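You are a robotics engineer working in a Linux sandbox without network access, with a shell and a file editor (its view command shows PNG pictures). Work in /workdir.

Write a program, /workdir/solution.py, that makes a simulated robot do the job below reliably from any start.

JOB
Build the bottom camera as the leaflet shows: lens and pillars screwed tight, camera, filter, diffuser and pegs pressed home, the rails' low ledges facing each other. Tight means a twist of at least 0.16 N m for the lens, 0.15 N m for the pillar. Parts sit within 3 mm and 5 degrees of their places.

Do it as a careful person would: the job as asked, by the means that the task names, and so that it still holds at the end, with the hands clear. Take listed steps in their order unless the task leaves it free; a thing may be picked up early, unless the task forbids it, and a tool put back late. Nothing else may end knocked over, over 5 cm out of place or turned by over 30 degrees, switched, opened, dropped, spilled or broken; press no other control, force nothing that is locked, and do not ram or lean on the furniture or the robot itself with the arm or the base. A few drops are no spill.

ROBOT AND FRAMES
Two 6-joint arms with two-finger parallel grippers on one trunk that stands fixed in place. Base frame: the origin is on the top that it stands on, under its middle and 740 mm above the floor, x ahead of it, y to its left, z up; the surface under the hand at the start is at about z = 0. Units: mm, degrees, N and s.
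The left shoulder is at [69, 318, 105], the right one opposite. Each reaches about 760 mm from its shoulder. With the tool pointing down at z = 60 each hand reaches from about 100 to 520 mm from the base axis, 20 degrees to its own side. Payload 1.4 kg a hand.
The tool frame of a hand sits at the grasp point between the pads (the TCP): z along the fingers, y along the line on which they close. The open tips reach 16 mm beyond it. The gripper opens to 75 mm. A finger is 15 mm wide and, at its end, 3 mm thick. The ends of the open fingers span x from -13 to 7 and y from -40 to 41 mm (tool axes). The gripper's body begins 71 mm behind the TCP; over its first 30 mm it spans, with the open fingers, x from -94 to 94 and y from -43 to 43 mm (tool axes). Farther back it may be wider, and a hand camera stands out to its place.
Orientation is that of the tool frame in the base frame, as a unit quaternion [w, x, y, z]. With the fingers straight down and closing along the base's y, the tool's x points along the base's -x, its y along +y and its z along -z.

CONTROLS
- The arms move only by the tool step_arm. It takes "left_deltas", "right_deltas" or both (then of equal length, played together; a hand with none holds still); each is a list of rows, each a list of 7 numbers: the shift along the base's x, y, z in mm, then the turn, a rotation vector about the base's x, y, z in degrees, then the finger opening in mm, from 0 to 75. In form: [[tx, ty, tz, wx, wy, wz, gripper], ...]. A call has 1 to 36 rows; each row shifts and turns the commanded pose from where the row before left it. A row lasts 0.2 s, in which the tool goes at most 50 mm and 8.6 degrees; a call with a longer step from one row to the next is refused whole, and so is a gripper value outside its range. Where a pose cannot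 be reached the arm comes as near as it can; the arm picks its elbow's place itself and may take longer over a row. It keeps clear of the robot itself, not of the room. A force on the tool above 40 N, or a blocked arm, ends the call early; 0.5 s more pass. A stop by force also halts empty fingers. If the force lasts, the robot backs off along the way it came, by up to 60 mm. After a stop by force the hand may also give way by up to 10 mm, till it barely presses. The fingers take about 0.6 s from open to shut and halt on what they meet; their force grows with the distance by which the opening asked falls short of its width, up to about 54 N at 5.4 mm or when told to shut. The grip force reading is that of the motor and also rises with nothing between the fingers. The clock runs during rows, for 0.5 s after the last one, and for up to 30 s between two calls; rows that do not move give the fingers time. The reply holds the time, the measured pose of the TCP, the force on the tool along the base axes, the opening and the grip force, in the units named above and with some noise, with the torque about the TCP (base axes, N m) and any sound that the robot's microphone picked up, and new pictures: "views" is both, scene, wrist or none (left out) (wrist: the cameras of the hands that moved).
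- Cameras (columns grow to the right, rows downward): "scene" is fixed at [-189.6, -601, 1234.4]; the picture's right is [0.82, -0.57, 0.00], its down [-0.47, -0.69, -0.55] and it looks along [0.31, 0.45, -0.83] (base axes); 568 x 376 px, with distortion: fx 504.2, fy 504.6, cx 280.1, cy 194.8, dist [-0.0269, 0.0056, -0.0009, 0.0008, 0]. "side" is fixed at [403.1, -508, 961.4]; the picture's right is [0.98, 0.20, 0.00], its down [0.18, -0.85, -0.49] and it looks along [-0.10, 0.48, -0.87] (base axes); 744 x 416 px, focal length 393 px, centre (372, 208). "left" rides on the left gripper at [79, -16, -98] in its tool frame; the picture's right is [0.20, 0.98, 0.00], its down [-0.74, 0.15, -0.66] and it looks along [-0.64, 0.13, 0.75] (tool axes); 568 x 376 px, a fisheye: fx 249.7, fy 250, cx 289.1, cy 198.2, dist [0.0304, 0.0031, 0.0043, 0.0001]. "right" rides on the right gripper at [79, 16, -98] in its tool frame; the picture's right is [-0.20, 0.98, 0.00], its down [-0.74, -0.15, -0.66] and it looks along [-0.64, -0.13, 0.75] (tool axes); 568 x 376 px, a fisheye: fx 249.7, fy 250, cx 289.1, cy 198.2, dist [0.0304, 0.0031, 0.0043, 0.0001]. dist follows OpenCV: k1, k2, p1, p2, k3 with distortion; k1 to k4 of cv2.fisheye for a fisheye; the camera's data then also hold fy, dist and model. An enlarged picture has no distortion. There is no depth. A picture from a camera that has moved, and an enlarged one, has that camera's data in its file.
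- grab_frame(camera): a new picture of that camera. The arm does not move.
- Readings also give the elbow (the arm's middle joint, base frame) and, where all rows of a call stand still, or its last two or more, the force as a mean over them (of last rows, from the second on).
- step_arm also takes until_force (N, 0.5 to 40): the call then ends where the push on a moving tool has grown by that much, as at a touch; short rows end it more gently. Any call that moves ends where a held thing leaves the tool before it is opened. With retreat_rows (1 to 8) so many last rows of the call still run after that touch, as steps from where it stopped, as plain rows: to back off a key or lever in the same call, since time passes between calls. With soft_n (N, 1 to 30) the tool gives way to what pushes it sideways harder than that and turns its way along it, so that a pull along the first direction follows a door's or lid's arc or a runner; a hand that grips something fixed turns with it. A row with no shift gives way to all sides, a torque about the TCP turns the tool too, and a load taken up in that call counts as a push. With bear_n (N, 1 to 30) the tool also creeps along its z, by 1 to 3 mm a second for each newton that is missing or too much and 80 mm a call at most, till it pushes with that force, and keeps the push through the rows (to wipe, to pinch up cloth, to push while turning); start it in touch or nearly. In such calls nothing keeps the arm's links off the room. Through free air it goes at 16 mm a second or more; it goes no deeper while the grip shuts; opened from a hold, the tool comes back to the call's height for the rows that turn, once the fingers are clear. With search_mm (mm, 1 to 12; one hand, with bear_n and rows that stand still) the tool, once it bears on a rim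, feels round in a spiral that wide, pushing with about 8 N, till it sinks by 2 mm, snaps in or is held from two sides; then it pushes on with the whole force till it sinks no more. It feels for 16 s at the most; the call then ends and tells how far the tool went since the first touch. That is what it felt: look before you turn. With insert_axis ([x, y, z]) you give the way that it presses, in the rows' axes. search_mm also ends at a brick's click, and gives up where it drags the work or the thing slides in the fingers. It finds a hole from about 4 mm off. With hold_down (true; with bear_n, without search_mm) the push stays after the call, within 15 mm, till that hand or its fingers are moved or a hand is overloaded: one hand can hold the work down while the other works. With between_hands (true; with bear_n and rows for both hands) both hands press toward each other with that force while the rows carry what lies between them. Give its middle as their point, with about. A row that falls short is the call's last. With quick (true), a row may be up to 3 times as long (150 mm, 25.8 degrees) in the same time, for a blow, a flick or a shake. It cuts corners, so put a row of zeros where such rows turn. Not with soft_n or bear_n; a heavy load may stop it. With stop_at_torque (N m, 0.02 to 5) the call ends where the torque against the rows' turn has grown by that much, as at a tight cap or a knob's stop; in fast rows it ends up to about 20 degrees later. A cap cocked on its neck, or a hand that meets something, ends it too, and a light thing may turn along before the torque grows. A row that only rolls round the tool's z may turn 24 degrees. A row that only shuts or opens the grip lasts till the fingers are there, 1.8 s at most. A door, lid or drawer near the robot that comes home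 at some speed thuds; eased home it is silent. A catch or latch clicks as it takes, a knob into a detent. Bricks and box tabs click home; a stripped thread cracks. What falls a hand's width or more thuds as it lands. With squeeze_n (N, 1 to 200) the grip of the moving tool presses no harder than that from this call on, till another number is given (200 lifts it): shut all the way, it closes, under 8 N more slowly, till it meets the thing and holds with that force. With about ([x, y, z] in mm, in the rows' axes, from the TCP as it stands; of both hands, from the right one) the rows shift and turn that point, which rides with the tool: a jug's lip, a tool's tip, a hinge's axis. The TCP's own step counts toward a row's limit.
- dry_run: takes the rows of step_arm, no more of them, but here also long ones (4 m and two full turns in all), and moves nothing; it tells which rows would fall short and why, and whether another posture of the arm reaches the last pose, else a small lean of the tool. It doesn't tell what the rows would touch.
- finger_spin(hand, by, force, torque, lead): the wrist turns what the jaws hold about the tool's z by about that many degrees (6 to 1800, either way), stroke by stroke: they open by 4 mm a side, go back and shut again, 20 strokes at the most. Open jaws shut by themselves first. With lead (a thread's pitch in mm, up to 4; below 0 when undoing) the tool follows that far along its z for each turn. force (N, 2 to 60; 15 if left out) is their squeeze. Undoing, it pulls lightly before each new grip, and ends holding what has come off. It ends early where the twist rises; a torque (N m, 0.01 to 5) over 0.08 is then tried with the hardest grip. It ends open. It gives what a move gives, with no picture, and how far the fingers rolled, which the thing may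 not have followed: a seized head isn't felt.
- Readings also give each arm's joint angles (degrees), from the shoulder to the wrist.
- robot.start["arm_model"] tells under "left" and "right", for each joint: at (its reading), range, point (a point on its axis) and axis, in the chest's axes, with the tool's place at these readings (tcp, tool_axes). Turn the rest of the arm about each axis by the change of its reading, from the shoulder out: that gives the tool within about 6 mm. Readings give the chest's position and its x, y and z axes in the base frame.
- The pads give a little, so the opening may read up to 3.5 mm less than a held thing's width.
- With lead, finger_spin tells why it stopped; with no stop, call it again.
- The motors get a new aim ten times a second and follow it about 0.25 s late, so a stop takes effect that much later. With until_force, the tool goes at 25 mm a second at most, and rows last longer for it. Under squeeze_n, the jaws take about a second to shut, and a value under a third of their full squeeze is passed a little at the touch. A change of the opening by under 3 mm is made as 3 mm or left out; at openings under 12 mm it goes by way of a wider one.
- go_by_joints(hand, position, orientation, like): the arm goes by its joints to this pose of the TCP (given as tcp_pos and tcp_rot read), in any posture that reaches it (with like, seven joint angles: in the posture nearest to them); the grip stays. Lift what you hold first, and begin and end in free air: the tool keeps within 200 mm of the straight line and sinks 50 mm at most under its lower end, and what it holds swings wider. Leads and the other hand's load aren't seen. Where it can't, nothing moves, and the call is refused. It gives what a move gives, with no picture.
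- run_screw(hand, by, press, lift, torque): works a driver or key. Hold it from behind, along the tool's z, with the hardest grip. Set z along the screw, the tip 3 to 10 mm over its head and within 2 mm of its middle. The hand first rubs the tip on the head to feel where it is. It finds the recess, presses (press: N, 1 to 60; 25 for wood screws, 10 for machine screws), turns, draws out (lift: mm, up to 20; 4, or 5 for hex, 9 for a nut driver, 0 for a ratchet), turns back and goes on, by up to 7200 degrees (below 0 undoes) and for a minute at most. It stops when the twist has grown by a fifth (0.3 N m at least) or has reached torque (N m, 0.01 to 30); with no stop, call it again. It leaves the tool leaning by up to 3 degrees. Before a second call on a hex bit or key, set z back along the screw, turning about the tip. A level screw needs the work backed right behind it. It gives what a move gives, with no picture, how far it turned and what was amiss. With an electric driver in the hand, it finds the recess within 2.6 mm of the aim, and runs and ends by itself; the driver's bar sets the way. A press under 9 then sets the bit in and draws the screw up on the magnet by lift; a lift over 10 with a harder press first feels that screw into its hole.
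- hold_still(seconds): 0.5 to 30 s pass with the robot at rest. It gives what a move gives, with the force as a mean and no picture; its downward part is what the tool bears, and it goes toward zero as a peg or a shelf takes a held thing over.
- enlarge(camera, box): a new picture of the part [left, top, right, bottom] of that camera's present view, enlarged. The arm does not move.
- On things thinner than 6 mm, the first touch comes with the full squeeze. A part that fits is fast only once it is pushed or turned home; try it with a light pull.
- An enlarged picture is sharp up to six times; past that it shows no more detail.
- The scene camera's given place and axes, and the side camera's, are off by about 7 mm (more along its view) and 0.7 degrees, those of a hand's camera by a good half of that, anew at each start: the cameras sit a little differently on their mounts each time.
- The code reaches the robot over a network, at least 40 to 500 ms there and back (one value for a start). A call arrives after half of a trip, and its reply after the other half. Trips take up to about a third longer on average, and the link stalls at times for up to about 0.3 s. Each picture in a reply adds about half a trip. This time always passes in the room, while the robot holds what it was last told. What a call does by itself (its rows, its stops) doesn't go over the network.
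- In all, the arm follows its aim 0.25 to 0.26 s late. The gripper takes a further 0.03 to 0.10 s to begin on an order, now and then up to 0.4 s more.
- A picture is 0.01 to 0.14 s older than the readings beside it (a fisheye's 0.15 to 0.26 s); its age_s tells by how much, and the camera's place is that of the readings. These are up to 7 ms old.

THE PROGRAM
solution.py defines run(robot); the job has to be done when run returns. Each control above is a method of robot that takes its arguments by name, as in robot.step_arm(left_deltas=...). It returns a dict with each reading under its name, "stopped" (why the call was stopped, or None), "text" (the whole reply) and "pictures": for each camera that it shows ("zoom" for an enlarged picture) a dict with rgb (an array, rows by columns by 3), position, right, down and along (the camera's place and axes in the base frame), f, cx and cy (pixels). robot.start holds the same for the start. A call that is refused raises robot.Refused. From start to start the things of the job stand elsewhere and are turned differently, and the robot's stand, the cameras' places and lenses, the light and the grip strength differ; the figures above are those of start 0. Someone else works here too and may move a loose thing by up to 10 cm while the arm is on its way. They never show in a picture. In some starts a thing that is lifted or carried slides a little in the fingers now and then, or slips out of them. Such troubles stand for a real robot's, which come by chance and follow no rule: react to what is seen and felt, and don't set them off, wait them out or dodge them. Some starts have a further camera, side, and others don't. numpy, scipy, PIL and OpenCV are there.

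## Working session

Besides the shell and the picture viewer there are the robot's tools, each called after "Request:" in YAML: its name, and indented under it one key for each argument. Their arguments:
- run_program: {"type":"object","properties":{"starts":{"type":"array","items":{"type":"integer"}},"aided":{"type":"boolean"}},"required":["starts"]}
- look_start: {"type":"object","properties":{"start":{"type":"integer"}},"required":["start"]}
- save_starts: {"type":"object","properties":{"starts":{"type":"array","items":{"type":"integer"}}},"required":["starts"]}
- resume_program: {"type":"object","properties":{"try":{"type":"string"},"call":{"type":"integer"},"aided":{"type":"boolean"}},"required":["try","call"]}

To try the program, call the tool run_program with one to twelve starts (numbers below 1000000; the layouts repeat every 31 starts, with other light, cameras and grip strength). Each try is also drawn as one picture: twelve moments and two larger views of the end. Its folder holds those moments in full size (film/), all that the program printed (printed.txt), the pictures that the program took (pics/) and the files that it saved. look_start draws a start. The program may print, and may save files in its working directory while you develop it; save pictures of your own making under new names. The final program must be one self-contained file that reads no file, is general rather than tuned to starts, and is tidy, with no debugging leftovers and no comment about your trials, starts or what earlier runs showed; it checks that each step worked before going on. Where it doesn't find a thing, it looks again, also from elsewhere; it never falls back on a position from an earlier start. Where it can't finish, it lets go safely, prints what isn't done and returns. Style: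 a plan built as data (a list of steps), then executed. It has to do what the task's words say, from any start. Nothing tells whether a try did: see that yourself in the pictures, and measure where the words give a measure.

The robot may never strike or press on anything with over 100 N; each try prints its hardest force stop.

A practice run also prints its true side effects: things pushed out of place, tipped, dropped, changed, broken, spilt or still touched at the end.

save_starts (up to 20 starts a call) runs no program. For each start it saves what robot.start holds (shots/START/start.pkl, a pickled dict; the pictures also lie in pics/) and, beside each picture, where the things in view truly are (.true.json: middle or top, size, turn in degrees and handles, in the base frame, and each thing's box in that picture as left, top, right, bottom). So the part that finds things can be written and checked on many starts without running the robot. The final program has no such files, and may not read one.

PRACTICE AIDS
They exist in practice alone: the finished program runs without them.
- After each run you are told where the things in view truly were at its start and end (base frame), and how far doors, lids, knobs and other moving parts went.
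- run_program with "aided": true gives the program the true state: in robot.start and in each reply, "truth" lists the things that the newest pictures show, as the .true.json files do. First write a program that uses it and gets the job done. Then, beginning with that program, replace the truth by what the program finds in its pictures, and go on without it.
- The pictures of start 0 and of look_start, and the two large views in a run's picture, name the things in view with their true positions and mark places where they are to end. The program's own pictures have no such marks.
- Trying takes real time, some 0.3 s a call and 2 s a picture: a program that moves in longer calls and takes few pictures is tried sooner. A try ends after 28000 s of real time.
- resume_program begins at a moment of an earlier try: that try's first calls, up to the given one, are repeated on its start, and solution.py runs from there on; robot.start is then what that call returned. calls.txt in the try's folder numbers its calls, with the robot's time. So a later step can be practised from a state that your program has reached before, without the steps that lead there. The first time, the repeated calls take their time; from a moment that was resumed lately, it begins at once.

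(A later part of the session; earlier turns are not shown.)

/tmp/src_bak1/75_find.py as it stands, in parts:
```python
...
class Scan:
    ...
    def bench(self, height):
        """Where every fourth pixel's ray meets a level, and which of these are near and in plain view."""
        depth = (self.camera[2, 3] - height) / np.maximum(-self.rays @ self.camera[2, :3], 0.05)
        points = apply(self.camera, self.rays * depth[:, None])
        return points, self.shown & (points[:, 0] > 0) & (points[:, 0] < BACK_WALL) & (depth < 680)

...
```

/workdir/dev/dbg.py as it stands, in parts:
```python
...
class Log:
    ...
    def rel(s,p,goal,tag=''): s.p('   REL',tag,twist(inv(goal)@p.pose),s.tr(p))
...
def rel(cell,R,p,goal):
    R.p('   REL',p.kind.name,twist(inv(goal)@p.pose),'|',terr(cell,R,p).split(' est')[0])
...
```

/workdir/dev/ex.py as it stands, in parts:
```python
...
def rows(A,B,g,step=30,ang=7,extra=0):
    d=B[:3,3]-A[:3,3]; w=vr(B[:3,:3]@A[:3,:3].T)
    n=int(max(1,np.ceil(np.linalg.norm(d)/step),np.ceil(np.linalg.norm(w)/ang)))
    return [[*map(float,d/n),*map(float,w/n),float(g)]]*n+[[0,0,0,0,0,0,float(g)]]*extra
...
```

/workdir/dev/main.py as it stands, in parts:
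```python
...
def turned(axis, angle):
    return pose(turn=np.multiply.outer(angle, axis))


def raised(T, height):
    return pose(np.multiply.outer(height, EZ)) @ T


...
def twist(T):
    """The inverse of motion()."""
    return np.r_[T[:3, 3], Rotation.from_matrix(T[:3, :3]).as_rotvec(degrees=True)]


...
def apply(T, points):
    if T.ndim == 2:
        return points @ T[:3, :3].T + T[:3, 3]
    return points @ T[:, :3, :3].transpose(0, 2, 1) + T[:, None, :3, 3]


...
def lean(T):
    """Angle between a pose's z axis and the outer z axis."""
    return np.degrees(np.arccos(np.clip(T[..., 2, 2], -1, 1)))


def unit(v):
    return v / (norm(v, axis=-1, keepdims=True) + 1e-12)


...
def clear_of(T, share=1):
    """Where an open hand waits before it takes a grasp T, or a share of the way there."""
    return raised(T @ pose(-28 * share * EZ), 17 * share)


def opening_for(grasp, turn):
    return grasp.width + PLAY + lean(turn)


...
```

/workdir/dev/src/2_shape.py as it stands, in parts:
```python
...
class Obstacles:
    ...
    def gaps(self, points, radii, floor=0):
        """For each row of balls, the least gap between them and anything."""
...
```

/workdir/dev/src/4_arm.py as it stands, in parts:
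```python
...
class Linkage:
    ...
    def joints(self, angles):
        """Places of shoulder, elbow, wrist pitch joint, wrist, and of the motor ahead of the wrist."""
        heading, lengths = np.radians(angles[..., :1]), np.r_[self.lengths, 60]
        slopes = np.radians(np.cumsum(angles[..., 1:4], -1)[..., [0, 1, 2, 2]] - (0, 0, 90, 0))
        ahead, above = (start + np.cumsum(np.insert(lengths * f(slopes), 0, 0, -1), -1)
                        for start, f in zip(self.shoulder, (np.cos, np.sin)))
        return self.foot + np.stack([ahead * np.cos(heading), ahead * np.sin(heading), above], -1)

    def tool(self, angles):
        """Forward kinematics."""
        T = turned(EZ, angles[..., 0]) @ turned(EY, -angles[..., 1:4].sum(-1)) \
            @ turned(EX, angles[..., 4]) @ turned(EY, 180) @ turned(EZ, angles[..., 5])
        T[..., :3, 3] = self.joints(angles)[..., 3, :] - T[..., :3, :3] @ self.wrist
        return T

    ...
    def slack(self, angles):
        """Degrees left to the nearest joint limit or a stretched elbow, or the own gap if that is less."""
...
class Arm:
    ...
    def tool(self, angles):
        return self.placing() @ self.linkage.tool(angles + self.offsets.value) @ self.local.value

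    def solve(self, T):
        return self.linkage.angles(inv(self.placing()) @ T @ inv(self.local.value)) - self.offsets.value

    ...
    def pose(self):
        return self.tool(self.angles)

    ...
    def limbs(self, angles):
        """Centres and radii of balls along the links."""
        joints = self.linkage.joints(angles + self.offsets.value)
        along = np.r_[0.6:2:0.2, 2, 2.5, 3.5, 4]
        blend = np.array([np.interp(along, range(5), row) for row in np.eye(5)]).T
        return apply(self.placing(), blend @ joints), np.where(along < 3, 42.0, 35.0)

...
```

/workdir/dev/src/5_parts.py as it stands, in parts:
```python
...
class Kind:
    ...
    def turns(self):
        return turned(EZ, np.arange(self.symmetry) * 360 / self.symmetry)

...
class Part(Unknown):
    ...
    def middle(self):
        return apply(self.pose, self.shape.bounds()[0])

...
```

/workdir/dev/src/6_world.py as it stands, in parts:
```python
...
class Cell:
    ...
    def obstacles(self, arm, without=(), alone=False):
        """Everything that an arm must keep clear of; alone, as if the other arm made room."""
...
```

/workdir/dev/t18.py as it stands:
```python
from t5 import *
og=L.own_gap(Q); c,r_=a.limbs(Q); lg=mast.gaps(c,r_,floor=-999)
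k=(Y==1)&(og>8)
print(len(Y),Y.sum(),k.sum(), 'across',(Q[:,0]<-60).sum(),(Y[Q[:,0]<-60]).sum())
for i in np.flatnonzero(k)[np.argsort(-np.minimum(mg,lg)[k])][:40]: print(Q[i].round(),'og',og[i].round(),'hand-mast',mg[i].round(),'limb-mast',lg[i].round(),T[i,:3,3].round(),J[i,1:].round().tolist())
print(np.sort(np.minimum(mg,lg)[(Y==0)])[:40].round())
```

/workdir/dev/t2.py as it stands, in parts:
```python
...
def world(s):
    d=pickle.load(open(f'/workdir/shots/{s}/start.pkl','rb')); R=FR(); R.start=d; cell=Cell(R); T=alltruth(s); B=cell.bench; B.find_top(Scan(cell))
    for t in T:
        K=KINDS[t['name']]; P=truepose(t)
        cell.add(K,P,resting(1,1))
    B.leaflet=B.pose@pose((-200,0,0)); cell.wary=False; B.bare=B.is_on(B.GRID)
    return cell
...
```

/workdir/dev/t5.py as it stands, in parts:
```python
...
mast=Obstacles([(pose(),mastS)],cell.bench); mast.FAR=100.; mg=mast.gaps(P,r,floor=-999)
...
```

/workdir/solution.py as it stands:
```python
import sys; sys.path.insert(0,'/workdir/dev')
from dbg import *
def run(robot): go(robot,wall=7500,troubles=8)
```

```bash
cd /workdir/dev; cat > t24.py <<'E'
from t2 import *
def why(cell,p,lim=-12):
  for a in cell.arms:
    ob=cell.obstacles(a,[p],alone=True); rows=[]
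    for k in p.kind.skews:
      for gi,g in enumerate(p.kind.grasps):
        tools=p.pose@p.kind.turns@k@g.tool
        A=a.solve(np.array([tools,clear_of(tools,.35),clear_of(tools),raised(tools,LIFT)])); s=a.linkage.slack(A[[0,3]]).min(0)
        for t in np.flatnonzero(s>lim):
            near,far=a.gaps(np.nan_to_num(A[:3,t]),ob,opening_for(g,k))
            rows.append((min(s[t]-3,near.min()+1,far.min()-3),a.side,gi,round(180-lean(g.tool)),round(lean(k)),t,s[t].round(1),near.round(1),far.round(1),A[0,t].round(),tools[t,:3,2].round(2)))
    for r in sorted(rows,key=lambda r:-r[0])[:8]: print(*r[1:])
if __name__=='__main__':
  cell=world(6)
  for q in cell.parts: print(q.kind.name,q.middle.round(),end='; ')
  print(twist(cell.bench.pose))
  for p in cell.parts:
    if p.kind is RAIL: print(twist(p.pose)); why(cell,p)
E
python t24.py
```

```text
base [ 371. -281.   13.]; plate [ 210. -515.   21.]; ring light [ 233. -737.   14.]; rail [495. -64.   8.]; rail [ 145. -233.    8.]; camera [110.  -4.  23.]; lens [488. 193.  17.]; filter [ 198. -136.    6.]; pillar [210.  36.  13.]; pillar [589. 144.  13.]; pillar [373. -95.  13.]; pillar [419.  21.  13.]; diffuser [ 603. -542.    8.]; peg [327. 169.  40.]; peg [321. 119.  40.]; peg [316.  69.  40.]; [ 749.36 -274.09    0.      0.      0.      0.31]
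[ 495.  -64.    0.   -0.   -0. -100.]
left 30 38 5 0 16.9 [ 2.7 16.4 30. ] [16.2 22.6 30. ] [-29.  38. -42.  23. -34.  67.] [-0.04 -0.62 -0.79]
left 14 38 5 0 8.2 [ 2.7 16.4 30. ] [30. 30. 30.] [-34.  33. -35.  23. -32.  62.] [-0.04 -0.62 -0.79]
left 13 30 0 0 7.8 [ 2.2 16.6 30. ] [30. 30. 30.] [ -28.   29.  -33.   15.  -28. -110.] [-0.09 -0.49 -0.87]
left 29 30 0 0 13.0 [ 2.2 16.6 30. ] [23.1 27.7 30. ] [ -23.   32.  -39.   15.  -29. -105.] [-0.09 -0.49 -0.87]
left 25 10 5 0 6.1 [ 1.4 17.  30. ] [30. 30. 30.] [ -29.   33.  -33.    8.   -8. -109.] [ 0.05 -0.19 -0.98]
left 27 20 5 0 11.0 [ 1.  16.1 30. ] [30. 30. 30.] [ -26.   36.  -43.   17.  -18. -107.] [ 0.02 -0.35 -0.94]
left 11 20 5 0 6.4 [ 1.  16.1 30. ] [30. 30. 30.] [ -31.   32.  -35.   15.  -17. -112.] [ 0.02 -0.35 -0.94]
left 46 38 10 0 11.9 [ 0.8 14.3 30. ] [28.2 30.  30. ] [-39.  34. -38.  31. -28.  58.] [ 0.03 -0.63 -0.78]
right 31 38 0 0 36.2 [ 4.2 17.9 30. ] [29.8 30.  30. ] [ 25.  47. -60.  37.  30. -48.] [ 0.11  0.61 -0.79]
right 15 38 0 0 44.3 [ 4.2 17.9 30. ] [ 8.  19.3 30. ] [ 21.  52. -68.  38.  32. -53.] [ 0.11  0.61 -0.79]
right 31 38 5 0 43.6 [ 2.7 16.4 30. ] [30. 30. 30.] [ 27.  51. -67.  44.  27. -48.] [ 0.17  0.59 -0.79]
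right 31 38 5 0 27.8 [ 2.7 16.4 30. ] [30.  30.  27.9] [ 24.  43. -52.  29.  33. -48.] [ 0.04  0.62 -0.79]
right 15 38 5 0 36.6 [ 2.7 16.4 30. ] [ 9.7 20.  30. ] [ 20.  48. -61.  30.  35. -53.] [ 0.04  0.62 -0.79]
right 15 38 5 0 51.3 [ 2.7 16.4 30. ] [ 6.6 18.2 30. ] [ 22.  56. -75.  45.  29. -53.] [ 0.17  0.59 -0.79]
right 40 10 0 0 16.0 [ 2.6 18.2 30. ] [30. 30. 30.] [ 26.  42. -45.  10.   8. -54.] [ 0.03  0.17 -0.98]
right 47 38 5 0 36.0 [ 2.7 16.4 30. ] [ 6.3 20.  30. ] [ 15.  52. -67.  29.  36. -58.] [ 0.04  0.62 -0.79]
[ 145. -233.    0.    0.    0.   92.]
right 46 38 10 0 -1.1 [0.8 9.6 4.5] [-0.8  3.1  5.3] [  17.  122. -141.   21.   39.  -71.] [-0.16  0.61 -0.78]
right 32 0 10 0 -1.2 [ 0.  15.6 30. ] [ 7.2  8.9 11.9] [  54.  100. -126.   19.    8.  -39.] [-0.17 -0.01 -0.98]
right 33 10 10 0 -1.2 [-0.9 14.6 29.2] [1.6 3.3 6.4] [  47.  109. -131.   22.   14.  -44.] [-0.18  0.17 -0.97]
right 34 10 10 0 -1.3 [-0.5 14.9 29.6] [17.1 19.4 23.6] [  59.   91. -121.   16.    3.  -34.] [-0.16 -0.18 -0.97]
right 35 20 10 0 -1.3 [-1.7 13.4 22.4] [-0.6  1.7  6.1] [  38.  116. -135.   23.   22.  -51.] [-0.18  0.34 -0.93]
right 36 20 10 0 -1.4 [-1.  14.  27.9] [21.1 30.  30. ] [  63.   82. -116.   12.   -1.  -30.] [-0.15 -0.35 -0.93]
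right 37 30 10 0 -1.5 [-2.3 12.  11.4] [-1.1  2.1  8.4] [  27.  121. -139.   23.   31.  -61.] [-0.17  0.49 -0.85]
right 38 30 10 0 -1.7 [-1.3 11.9 20.6] [12.5 11.2 30. ] [  67.   73. -111.    7.   -5.  -27.] [-0.13 -0.5  -0.85]
```

View /workdir/shots/6/pics/000_scene.png

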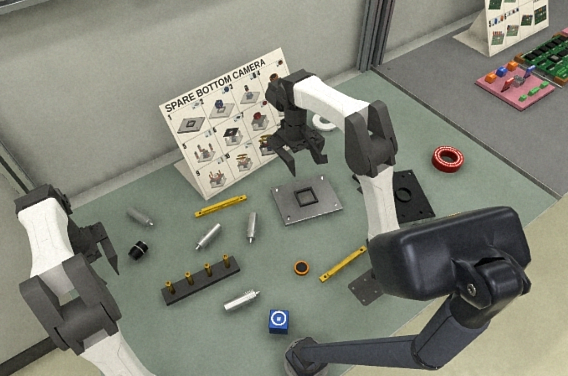

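```bash
cd /workdir/dev; cat t5.py; python t18.py 2>&1 | head -20; ls ../runs | tr '\n' ' '; grep -l dry_run ../runs/*/solution.py | tr '\n' ' '; sed -i 's/print(twist(p.pose)); why(cell,p)/print(twist(p.pose)); why(cell,p,-40)/' t24.py; python t24.py | tail -17
```

```text
from t2 import *
d=pickle.load(open('/workdir/shots/1/start.pkl','rb')); R=FR(); R.start=d; cell=Cell(R); a=cell.arms[0]; L=a.linkage
Q=[];Y=[]
for s in range(4):
    out,q0=pickle.load(open(f'/workdir/runs/034_start{s}/dry.pkl','rb'))
    for q,t in out:
        way=np.linspace(q0,q,9)
        if 'every row' in t: Q+=[way[7],way[8]]; Y+=[0,0]
        elif "robot's body" in t:
            m=re.search(r'\(row (\d+): the arm would meet.*?short by ([\d.]+) mm',t)
            if not m: continue
            k=int(m[1]); Q+=[way[k-1],way[k]]; Y+=[0,1]
Q=np.array(Q);Y=np.array(Y)
T=L.tool(Q); J=L.joints(Q)
cam=apply(a.camera_place.value,np.array([(-8,0,-11),(8,0,-11)]))
B=np.vstack([Fingers.BODY,np.c_[cam,(18,18)],Fingers(40).balls()])
P=apply(T,B[:,:3]); r=B[:,3]
def seg(P,A,Bb):
    u=Bb-A; t=(((P-A[:,None])*u[:,None]).sum(-1)/(u*u).sum(-1)[:,None]).clip(0,1); return norm(P-A[:,None]-t[...,None]*u[:,None],axis=-1)
up=(seg(P,J[:,0],J[:,1])-r).min(1)
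def cyl(c,R_,H): return (np.maximum(norm(P[...,:2]-c[:2],axis=-1)-R_,P[...,2]-H)-r).min(1)
col=cyl(L.foot,60,150)
mastS=Shape().solid((-55,-55,0),(55,55,130),True).solid((-200,-40,130),(35,40,900))
mast=Obstacles([(pose(),mastS)],cell.bench); mast.FAR=100.; mg=mast.gaps(P,r,floor=-999)
fore=(seg(P[:,18:],J[:,1],J[:,2])-r[18:]).min(1)

def sc(x,y,lab,xl,yl,name):
    im=np.full((460,560,3),255,np.uint8); U=lambda a,b:(int(40+(a-xl[0])/(xl[1]-xl[0])*510),int(430-(b-yl[0])/(yl[1]-yl[0])*420))
    for g in np.linspace(*xl,11): cv2.line(im,U(g,yl[0]),U(g,yl[1]),(225,225,225)); cv2.putText(im,'%.0f'%g,(U(g,0)[0]-10,448),0,.4,(0,0,0))
    for g in np.linspace(*yl,11): cv2.line(im,U(xl[0],g),U(xl[1],g),(225,225,225)); cv2.putText(im,'%.0f'%g,(2,U(0,g)[1]),0,.4,(0,0,0))
    for a_,b_,l in zip(x,y,lab): cv2.circle(im,U(a_,b_),2,(0,0,255) if l else (255,0,0),-1)
    cv2.putText(im,name,(60,25),0,.6,(0,120,0),2); return im
if __name__=='__main__':
    k=mg>70; i1=sc(up[k],col[k],Y[k],(0,150),(-30,120),'upper / col')
    k=(up>70)&(col>50); i2=sc(mg[k],T[k,2,3],Y[k],(-20,100),(0,300),'mast / z')
    i=(norm(P[...,:2],axis=-1)-r).argmin(1); X=P[np.arange(len(P)),i]; D=norm(X[:,:2],axis=1)-r[i]; k&=D<150
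    cv2.imwrite('/workdir/pics/self.png',np.vstack([np.hstack([i1,i2]),np.hstack([sc(D[k],X[k,2],Y[k],(-20,150),(0,400),'D / z'),sc(X[k,0],X[k,1],Y[k],(-200,200),(-200,200),'xy')])]))
5576 995 391 across 2402 564
[ -74.   75. -143.   11.   59.   77.] og 10.0 hand-mast 100.0 limb-mast 41.0 [238. 274.  67.] [[85.0, 213.0, 359.0], [110.0, 123.0, 125.0], [93.0, 183.0, 85.0], [102.0, 152.0, 35.0]]
[-107.  131. -142.   47.  -15.   53.] og 19.0 hand-mast 15.0 limb-mast 46.0 [-9. 96. 41.] [[103.0, 445.0, 306.0], [33.0, 208.0, 255.0], [21.0, 167.0, 194.0], [7.0, 121.0, 229.0]]
[-71.  62. -82.  12. -28. -79.] og 65.0 hand-mast 5.0 limb-mast 45.0 [ 60. -62.  52.] [[107.0, 163.0, 337.0], [183.0, -61.0, 249.0], [180.0, -50.0, 175.0], [199.0, -106.0, 166.0]]
[-79.  55. -85.  -9.   2.  28.] og 63.0 hand-mast -0.0 limb-mast 25.0 [127. 100.  33.] [[94.0, 133.0, 322.0], [137.0, -81.0, 197.0], [128.0, -36.0, 139.0], [137.0, -82.0, 101.0]]
[ -75.  134. -150.   54.  -27.  -90.] og 14.0 hand-mast -6.0 limb-mast 60.0 [ 1. 76. 63.] [[18.0, 459.0, 294.0], [80.0, 224.0, 224.0], [91.0, 181.0, 165.0], [103.0, 135.0, 202.0]]
[-112.  112. -110.   11.    9.   75.] og 37.0 hand-mast 3.0 limb-mast -7.0 [ 42.  73. 131.] [[89.0, 372.0, 350.0], [-5.0, 138.0, 359.0], [-11.0, 122.0, 288.0], [-33.0, 68.0, 301.0]]
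[ -80.  101. -121.   38.   -6.  -36.] og 50.0 hand-mast -8.0 limb-mast 19.0 [58. 53. 39.] [[55.0, 328.0, 364.0], [96.0, 95.0, 275.0], [99.0, 74.0, 205.0], [109.0, 18.0, 222.0]]
[-78.  54. -84.  -7.  -2.  43.] og 74.0 hand-mast -9.0 limb-mast 28.0 [130.  88.  17.] [[96.0, 128.0, 318.0], [141.0, -85.0, 190.0], [132.0, -41.0, 131.0], [142.0, -88.0, 95.0]]
[-82.  68. -83.  16.  -6. -12.] og 63.0 hand-mast -10.0 limb-mast 14.0 [ 81. -26.  48.] [[77.0, 184.0, 351.0], [112.0, -57.0, 288.0], [113.0, -60.0, 214.0], [121.0, -119.0, 216.0]]
[ -84.   78. -104.   10.    4.  -47.] og 57.0 hand-mast -10.0 limb-mast 7.0 [61. 93. 27.] [[69.0, 224.0, 363.0], [94.0, -1.0, 251.0], [91.0, 20.0, 180.0], [98.0, -37.0, 163.0]]
[ -88.  104. -119.   20.    0.  -79.] og 42.0 hand-mast -11.0 limb-mast -2.0 [25. 86. 57.] [[59.0, 344.0, 361.0], [67.0, 100.0, 297.0], [67.0, 94.0, 224.0], [69.0, 34.0, 229.0]]
[-120.  107. -140.   44.   54.   63.] og 30.0 hand-mast -12.0 limb-mast 26.0 [115.  80.  81.] [[89.0, 351.0, 357.0], [-17.0, 167.0, 221.0], [-25.0, 154.0, 148.0], [-54.0, 103.0, 161.0]]
[ -71.   99. -136.   81.  -36.   26.] og 50.0 hand-mast -12.0 limb-mast 48.0 [ 78. -14.  29.] [[53.0, 322.0, 365.0], [117.0, 131.0, 214.0], [133.0, 82.0, 161.0], [147.0, 41.0, 203.0]]
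[-82.  75. -89.  16.  -1. -88.] og 85.0 hand-mast -13.0 limb-mast 16.0 [ 61. -39.  56.] [[72.0, 212.0, 360.0], [107.0, -30.0, 296.0], [107.0, -31.0, 222.0], [115.0, -91.0, 223.0]]
[-79.  47. -64.  -0. -27.   1.] og 21.0 hand-mast -13.0 limb-mast 21.0 [ 47. -40.  23.] [[97.0, 103.0, 298.0], [142.0, -133.0, 222.0], [138.0, -111.0, 151.0], [148.0, -167.0, 133.0]]
[ -76.   75. -102.   11.   -8.  -48.] og 70.0 hand-mast -13.0 limb-mast 35.0 [58. 75. 27.] [[81.0, 212.0, 359.0], [133.0, -5.0, 243.0], [128.0, 15.0, 172.0], [142.0, -40.0, 155.0]]
[-80.  52. -77.  14. -32. -66.] og 25.0 hand-mast -15.0 limb-mast 24.0 [  4. -72.  22.] [[93.0, 121.0, 314.0], [134.0, -104.0, 208.0], [131.0, -90.0, 136.0], [142.0, -148.0, 124.0]]
[ -82.   89. -116.   22.   -4.  -63.] og 54.0 hand-mast -15.0 limb-mast 14.0 [38. 83. 22.] [[63.0, 278.0, 369.0], [93.0, 54.0, 257.0], [93.0, 59.0, 183.0], [101.0, -0.0, 179.0]]
[ -76.  100. -130.   64.  -39.   94.] og 51.0 hand-mast -17.0 limb-mast 31.0 [ 69. -29.  46.] [[54.0, 324.0, 365.0], [107.0, 113.0, 238.0], [117.0, 73.0, 176.0], [129.0, 25.0, 209.0]]
002_start0 003_start2 003_start6 003_start9 004_start0 005_start0 005_start7 006_start0 007_start0 008_start0 009_start0 010_start0 011_start0 012_start0 013_start0 014_start0 015_start0 016_start0 017_start0 018_start0 019_start0 020_start0 021_start0 022_start0 023_start0 024_start0 025_start0 026_start0 027_start0 028_start0 029_start0 029_start1 029_start2 029_start3 029_start4 029_start5 029_start6 029_start7 030_start1 030_start11 030_start13 030_start4 031_start1 031_start11 031_start3 031_start5 032_start1 033_start1 034_start0 034_start1 034_start2 034_start3 035_start1 035_start11 035_start2 035_start3 035_start5 035_start6 035_start7 035_start9 036_start0 036_start10 036_start2 036_start4 036_start6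 036_start8 038_start10 038_start6 039_start0 039_start10 039_start12 039_start13 039_start14 039_start15 039_start33 039_start34 039_start37 039_start4 039_start40 039_start8 ../runs/004_start0/solution.py ../runs/029_start0/solution.py ../runs/029_start1/solution.py ../runs/029_start2/solution.py ../runs/029_start3/solution.py ../runs/029_start4/solution.py ../runs/029_start5/solution.py ../runs/029_start6/solution.py ../runs/029_start7/solution.py ../runs/032_start1/solution.py ../runs/033_start1/solution.py ../runs/034_start0/solution.py ../runs/034_start1/solution.py ../runs/034_start2/solution.py ../runs/034_start3/solution.py [ 145. -233.    0.    0.    0.   92.]
left 31 38 10 0 -16.1 [0.4 1.1 8.6] [ 5.3  8.1 14.1] [-77.  41. -51.  47. -14.   3.] [-0.12 -0.62 -0.78]
left 28 30 10 0 -16.8 [-2.3  2.   4.5] [2.5 4.1 7.9] [-78.  30. -28.  27. -14.   4.] [-0.13 -0.5  -0.85]
left 31 38 5 0 -17.5 [-7.6 -7.7  0.1] [-6.1 -3.8  8.7] [-79.  42. -52.  48. -10.   4.] [-0.05 -0.62 -0.79]
left 15 38 10 0 -17.5 [ 0.8 11.4 19.6] [23.1 24.  30. ] [-76.  51. -68.  54. -15.   3.] [-0.12 -0.62 -0.78]
left 28 30 5 0 -17.8 [-5.5 -5.  -3.1] [-8.8 -7.9  1.4] [-79.  32. -31.  28.  -9.   5.] [-0.06 -0.5  -0.86]
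left 12 30 10 0 -18.2 [-2.3  3.3  9.2] [13.  16.7 23.9] [-77.  44. -53.  38. -14.   5.] [-0.13 -0.5  -0.85]
left 10 20 10 0 -18.3 [-3.6 -1.9  1.6] [ 4.4  6.8 11.7] [-77.  29. -24.  13. -13.   7.] [-0.15 -0.35 -0.93]
left 47 38 10 0 -18.5 [ 0.8 14.3 26.7] [-0.6  6.5 26. ] [-75.  60. -82.  59. -16.   4.] [-0.12 -0.62 -0.78]
right 46 38 10 0 -1.1 [0.8 9.6 4.5] [-0.8  3.1  5.3] [  17.  122. -141.   21.   39.  -71.] [-0.16  0.61 -0.78]
right 32 0 10 0 -1.2 [ 0.  15.6 30. ] [ 7.2  8.9 11.9] [  54.  100. -126.   19.    8.  -39.] [-0.17 -0.01 -0.98]
right 33 10 10 0 -1.2 [-0.9 14.6 29.2] [1.6 3.3 6.4] [  47.  109. -131.   22.   14.  -44.] [-0.18  0.17 -0.97]
right 34 10 10 0 -1.3 [-0.5 14.9 29.6] [17.1 19.4 23.6] [  59.   91. -121.   16.    3.  -34.] [-0.16 -0.18 -0.97]
right 35 20 10 0 -1.3 [-1.7 13.4 22.4] [-0.6  1.7  6.1] [  38.  116. -135.   23.   22.  -51.] [-0.18  0.34 -0.93]
right 36 20 10 0 -1.4 [-1.  14.  27.9] [21.1 30.  30. ] [  63.   82. -116.   12.   -1.  -30.] [-0.15 -0.35 -0.93]
right 37 30 10 0 -1.5 [-2.3 12.  11.4] [-1.1  2.1  8.4] [  27.  121. -139.   23.   31.  -61.] [-0.17  0.49 -0.85]
right 38 30 10 0 -1.7 [-1.3 11.9 20.6] [12.5 11.2 30. ] [  67.   73. -111.    7.   -5.  -27.] [-0.13 -0.5  -0.85]
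```

```bash
cd /workdir/dev; cat ../runs/034_start0/solution.py; cat > t25.py <<'E'
from t5 import *
hand=apply(T,L.HAND); rel=hand-L.foot*(1,-1,1); g=norm((np.abs(rel)-(31,100,51)).clip(0),axis=-1); i=g.argmin(1); g=g.min(1); X=rel[np.arange(len(g)),i]
c,r_=a.limbs(Q); lg=mast.gaps(c,r_,floor=-999)
k=(g<70)&(mg>10)&(lg>10); print(k.sum())
for j in np.flatnonzero(k)[np.argsort(g[k])]: print(Y[j],g[j].round(),X[j].round(),L.HAND[i[j]],Q[j].round())
ahead=((J[:,3]-L.foot)*turned(EZ,Q[:,0])[:,:3,0]).sum(1)
fs=hand-J[:,:1]; u=unit(J[:,1:2]-J[:,:1]); tu=(norm(fs-(fs*u).sum(-1,keepdims=True).clip(0,264)*u,axis=-1)-68).min(1); tf=(norm((np.abs(hand-L.foot)-(31,100,51)).clip(0),axis=-1)-23).min(1)
for lo in range(20,120,10):
    k=(ahead>lo)&(ahead<lo+10)&(tu>3)&(tf>3)&(mg>10)&(lg>10); print(lo,k.sum(),Y[k].sum())
E
python t25.py; python - <<'E'
from t2 import *
cell=world(6); L=cell.arms[1].linkage
Q=np.array([[17,122,-141,21,39,-71],[54,100,-126,19,8,-39],[59,91,-121,16,3,-34],[67,73,-111,7,-5,-27.]]); T=L.tool(Q); J=L.joints(Q); hand=apply(T,L.HAND)
ahead=((J[:,3]-L.foot)*turned(EZ,Q[:,0])[:,:3,0]).sum(1)
fs=hand-J[:,:1]; u=unit(J[:,1:2]-J[:,:1]); tu=(norm(fs-(fs*u).sum(-1,keepdims=True).clip(0,264)*u,axis=-1)-68); tf=(norm((np.abs(hand-L.foot)-(31,100,51)).clip(0),axis=-1)-23)
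print(ahead,tu.min(1),tf.min(1),L.HAND[tf.argmin(1)],(hand-L.foot)[range(4),tf.argmin(1)])
E
```

```text
import sys; sys.path.insert(0,'/workdir/dev')
from dbg import *
def run(robot):
    s=int(os.getcwd().split('start')[-1]); R=Log(robot); cell=Cell(R); a=cell.arms[s%2]; rng=np.random.default_rng(s); M=MIRROR[a.side]
    for b in cell.arms:
        b.renew_aim(); b.follow([np.array([b.angles[0],105,-82,0,0,0])])
    b=cell.arms[1-s%2]; b.follow([MIRROR[b.side]*(60,110,-100,30,0,0)])
    a.follow([M*(-25,100,-90,20,0,0)]); a.renew_aim()
    out=[]; t0=time.time()
    while len(out)<700 and time.time()-t0<420:
        h=rng.uniform(-120,70); r=rng.uniform(60,260); p=a.linkage.foot+(r*np.cos(np.radians(h)),M[0]*r*np.sin(np.radians(h)),rng.uniform(5,200))
        if rng.random()<0.25: p=np.array([rng.uniform(-50,200),rng.uniform(-150,150),rng.uniform(5,200)])
        T=pose(p)@turned(EZ,rng.uniform(0,360))@turned(EX,rng.uniform(0,1)**2*90)@turned(EZ,rng.uniform(0,360))@turned(EY,180)
        q=a.linkage.angles(T)
        if not np.minimum(q-a.linkage.low,a.linkage.high-q).min()>3 or abs(q[4])>70 or abs(q[0])>130: continue
        way=a.linkage.tool(np.linspace(a.angles,q,9)); way[0]=a.aim
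        rows=[[*map(float,difference(y,x)),40.] for x,y in zip(way,way[1:])]
        try: t=robot.dry_run(**{a.side+'_deltas':rows})['text']
        except robot.Refused as e: t='REFUSED '+str(e)
        out.append((q*M,t))
    pickle.dump((out,a.angles*M),open('dry.pkl','wb'))
    for q,t in out[:25]: R.p(q,t)
17
0 18.0 [ 17. 117.  58.] [ -5 -36  10] [-70.  61. -91.  53. -41. -76.]
0 25.0 [ 54. 108.  58.] [-40 -30 -35] [-80.  39. -40.   3.  -1. -30.]
0 28.0 [ 40. 127.  17.] [ -5 -36  10] [-80.  45. -50.  12.   2. -27.]
0 31.0 [ 15. 131.  43.] [ -5 -36  10] [-82.  55. -63.  13.   0. -72.]
0 40.0 [ 62. 125.  22.] [ -5 -36  10] [-76.  39. -39.   0.  -0. -46.]
0 45.0 [ 43. 107.  94.] [-85 -48 -59] [-78.  52. -62.  25.   3.  31.]
0 49.0 [ 30. 149.  35.] [ -5 -36  10] [-80.  58. -68.  14.  -0. -75.]
0 54.0 [ 65. 133.  76.] [ -5 -36  10] [-64.  66. -91.  49. -36. -67.]
0 57.0 [ -5. 135.  96.] [ -5 -36  10] [-82.  68. -74.  20.  -9. -89.]
0 60.0 [ 25. 143.  92.] [-5 36 10] [ -75.   83. -123.  107.  -46.   21.]
0 63.0 [ 80. 127.  78.] [-85  48 -59] [-81.  56. -71.  17.   1.  43.]
0 64.0 [ 61. 157.  44.] [ -5 -36  10] [-74.  49. -52.  -2.  -5. -64.]
0 65.0 [ 62. 147.  83.] [-85  48 -59] [-79.  59. -74.  15.  -2.  70.]
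0 66.0 [ 27. 140. 104.] [-85 -48 -59] [-80.  56. -65.  11.  -0.   4.]
0 67.0 [ 93. 116.  72.] [ -4 -48 -59] [-72.  40. -45.   5.  -0. -55.]
0 68.0 [ 49. 159.  79.] [-85 -48 -59] [-76.  52. -63.  12.   1.  35.]
0 69.0 [ 81. 148.  44.] [ -5 -36  10] [-73.  46. -46.   5.  -1. -26.]
20 0 0
30 1 0
40 1 0
50 5 0
60 8 0
70 12 0
80 18 0
90 28 1
100 35 0
110 50 0
[121.27 191.93 216.   257.89] [ 7.29 15.94 22.08 32.72] [-1.42 -3.1  -0.67 -0.85] [[-5 36 10]
 [-5 36 10]
 [-5 36 10]
 [-5 36 10]] [[ 49.71 110.77  18.38]
 [ 46.86 112.03  14.55]
 [ 48.38 114.02  13.24]
 [ 49.04 112.85  13.35]]
```

```bash
cd /workdir/dev; cat > t26.py <<'E'
from t5 import *
ex=np.array([[80,40,-41,24,-39,55],[79,56,-71,54,-34,56.]])*MIRROR['right']
Q=np.vstack([Q,ex]); Y=np.r_[Y,1,1]; T=L.tool(Q); J=L.joints(Q); mg=np.r_[mg,99,99]
hand=apply(T,L.HAND); c,r_=a.limbs(Q); lg=mast.gaps(c,r_,floor=-999)
fs=hand-J[:,:1]; u=unit(J[:,1:2]-J[:,:1]); tu=(norm(fs-(fs*u).sum(-1,keepdims=True).clip(0,264)*u,axis=-1)-68).min(1)
rel=np.abs(np.abs(hand*(1,1,0))*(0,1,0)+hand*(1,0,1)-L.foot)
g=norm((rel-(31,100,51)).clip(0),axis=-1); k=(mg>10)&(lg>10)&(tu>5)
i=(g.argmin(1))%7; gm=g.min(1); X=rel[np.arange(len(g)),g.argmin(1)]
for p in range(7):
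    kk=k&(i==p)&(gm<60); print(L.HAND[p],'blocked',np.sort(gm[kk&(Y==1)])[::-1][:12].round(),(kk&(Y==1)).sum(),'free',np.sort(gm[kk&(Y==0)])[:14].round())
for p in (3,5,6):
    kk=k&(i==p)&(gm<42)&(gm>8); print(L.HAND[p])
    for j in np.flatnonzero(kk)[np.argsort(gm[kk])]: print('  ',Y[j],gm[j].round(),X[j].round(),end=';')
    print()
E
python t26.py
```

```text
[-85 -48 -59] blocked [41. 38. 25. 21. 17. 17. 16. 13. 13. 11.  9.  6.] 15 free [19. 19. 24. 27. 28. 28. 29. 29. 31. 33. 33. 33. 34. 34.]
[-44 -48 -59] blocked [20. 15. 12.  5.  1.  0.] 6 free [11. 12. 29. 29. 30. 47. 47. 51. 56.]
[ -4 -48 -59] blocked [28. 28. 24. 19. 15. 10.  0.] 7 free [23. 25. 28. 28. 30. 31. 35. 37. 40. 40. 42. 43. 44. 44.]
[ -5 -36  10] blocked [22. 22. 20. 20. 20. 20. 19. 18. 18. 17. 17. 16.] 28 free [ 8.  9. 12. 13. 15. 16. 17. 17. 18. 18. 18. 19. 19. 19.]
[-40 -30 -35] blocked [22. 19. 13.] 3 free [25. 30. 38. 40. 40. 51.]
[  81  -19 -119] blocked [43. 39. 30.  8.  0.] 5 free [15. 28. 43. 47. 49. 52. 53. 53. 53. 56.]
[  67  -19 -144] blocked [] 0 free [36. 52. 58.]
[ -5 -36  10]
   0 8.0 [ 36. 106.  10.];   0 9.0 [ 29. 109.   0.];   1 9.0 [ 17. 109.  38.];   1 10.0 [ 24. 107.  58.];   1 10.0 [ 12. 103.  61.];   1 11.0 [ 33. 111.  41.];   0 12.0 [ 31. 112.  31.];   0 13.0 [44. 65. 12.];   1 15.0 [ 19. 114.  56.];   0 15.0 [ 28. 115.  26.];   1 16.0 [ 21. 116.  44.];   0 16.0 [47. 93. 23.];   1 17.0 [44. 98. 61.];   0 17.0 [  6. 102.  68.];   0 17.0 [ 41. 113.  57.];   1 17.0 [48. 58. 18.];   0 18.0 [  8. 113.  63.];   1 18.0 [49. 77. 46.];   1 18.0 [  5. 118.  55.];   0 18.0 [ 17. 117.  58.];   0 18.0 [ 45. 109.  59.];   0 19.0 [ 16. 119.  48.];   0 19.0 [ 13. 109.  68.];   1 19.0 [ 36. 118.   2.];   0 19.0 [50. 68. 50.];   1 20.0 [ 51. 101.  35.];   0 20.0 [49. 83. 58.];   1 20.0 [ 29.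 120.   4.];   0 20.0 [51. 81. 19.];   1 20.0 [  5. 120.  27.];   1 20.0 [51. 72. 33.];   0 21.0 [ 48. 106.  61.];   0 21.0 [ 52. 103.  50.];   1 22.0 [ 32. 122.  34.];   1 22.0 [ 20. 122.  17.];   0 22.0 [53. 61. 11.];   0 23.0 [ 40. 108.  71.];   0 24.0 [ 10. 121.  61.];   0 24.0 [ 13. 124.  56.];   0 25.0 [ 55. 105.  28.];   0 25.0 [ 23. 125.  42.];   0 25.0 [ 34. 118.  68.];   0 25.0 [ 5. 99. 76.];   0 25.0 [56. 19. 42.];   0 26.0 [ 52. 116.  51.];   0 26.0 [ 41. 124.   3.];   0 27.0 [ 17. 119.  70.];   0 27.0 [58. 91.  4.];   0 27.0 [ 16. 127.  41.];   0 28.0 [21. 98. 79.];   0 28.0 [ 40. 127.  17.];   0 28.0 [ 59. 100.  49.];   0 28.0 [ 57. 110.  35.];   0 29.0 [60. 92.  3.];   0 29.0 [ 31. 129.  47.];   0 29.0 [ 50. 122.  22.];   0 30.0 [  1. 122.  71.];   0 30.0 [ 47. 124.  58.];   0 30.0 [61. 19. 43.];   0 30.0 [ 60. 107.  10.];   0 30.0 [32. 91. 81.];   0 31.0 [ 15. 131.  43.];   0 31.0 [ 18. 120.  75.];   0 31.0 [38. 96. 81.];   0 31.0 [ 52. 116.  68.];   0 32.0 [ 59. 112.  60.];   0 32.0 [ 58. 116.  13.];   0 32.0 [21. 96. 83.];   0 32.0 [ 43. 130.  30.];   0 32.0 [63. 98. 21.];   0 32.0 [ 52. 120.  65.];   0 32.0 [63. 91. 35.];   0 32.0 [ 63. 103.  44.];   0 33.0 [42. 94. 82.];   0 33.0 [ 30. 133.  53.];   0 33.0 [  6. 121.  76.];   0 33.0 [ 63. 103.  60.];   0 33.0 [ 63. 105.  11.];   0 33.0 [ 63. 108.  31.];   0 33.0 [64. 82. 11.];   0 33.0 [ 64. 105.  38.];   0 33.0 [64. 69. 10.];   0 33.0 [ 31. 128.  68.];   0 34.0 [65. 58. 44.];   0 34.0 [ 51. 127.  52.];   0 34.0 [57. 87. 73.];   0 34.0 [ 10. 134.  53.];   0 34.0 [49. 77. 80.];   0 34.0 [ 16. 105.  85.];   0 34.0 [ 16. 134.  51.];   0 34.0 [ 33. 134.  52.];   0 34.0 [ 13. 123.  77.];   0 35.0 [ 42. 123.  75.];   0 35.0 [21. 93. 86.];   0 35.0 [ 46. 128.  67.];   0 35.0 [ 21. 112.  84.];   0 36.0 [ 54.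 127.  50.];   0 36.0 [ 23. 135.  60.];   0 36.0 [64. 95. 63.];   0 36.0 [ 67. 102.   7.];   0 36.0 [ 11. 136.  47.];   0 36.0 [ 63. 113.  61.];   0 36.0 [67. 93. 54.];   0 37.0 [68. 42. 36.];   0 37.0 [ 31. 111.  86.];   0 37.0 [68. 92. 42.];   0 37.0 [68. 84. 56.];   0 37.0 [49. 79. 84.];   0 38.0 [ 13. 106.  88.];   0 38.0 [ 48. 132.  61.];   0 38.0 [ 46. 134.  56.];   0 38.0 [ 45. 135.  41.];   0 38.0 [ 43. 136.  51.];   0 38.0 [ 38. 115.  86.];   0 38.0 [ 66. 117.  54.];   0 39.0 [70. 42. 34.];   0 39.0 [35. 97. 89.];   0 39.0 [67. 97. 66.];   0 39.0 [69. 90. 59.];   0 39.0 [ 64. 121.  16.];   0 39.0 [ 11. 104.  90.];   0 40.0 [ 62. 125.  19.];   0 40.0 [31. 88. 91.];   0 40.0 [ 34. 105.  90.];   0 40.0 [70. 94. 56.];   0 40.0 [ 36. 140.  14.];   0 40.0 [ 62. 125.  22.];   0 40.0 [ 38. 134.  72.];   0 41.0 [ 27. 107.  91.];   0 41.0 [ 26. 141.  26.];   0 41.0 [72. 91. 40.];   0 41.0 [  2. 141.  48.];   0 41.0 [ 72. 103.  56.];   0 41.0 [70. 95. 64.];   0 41.0 [72. 76. 58.];   0 42.0 [73. 57. 45.];   0 42.0 [65. 78. 75.];   0 42.0 [69. 66. 68.];   0 42.0 [  8. 106.  92.];
[  81  -19 -119]
   0 15.0 [  8. 115.  47.];   0 28.0 [ 21. 124.  66.];   1 30.0 [ 28. 103.  81.];   1 39.0 [ 25. 115.  87.];
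[  67  -19 -144]
   0 36.0 [ 40. 134.  37.];
```

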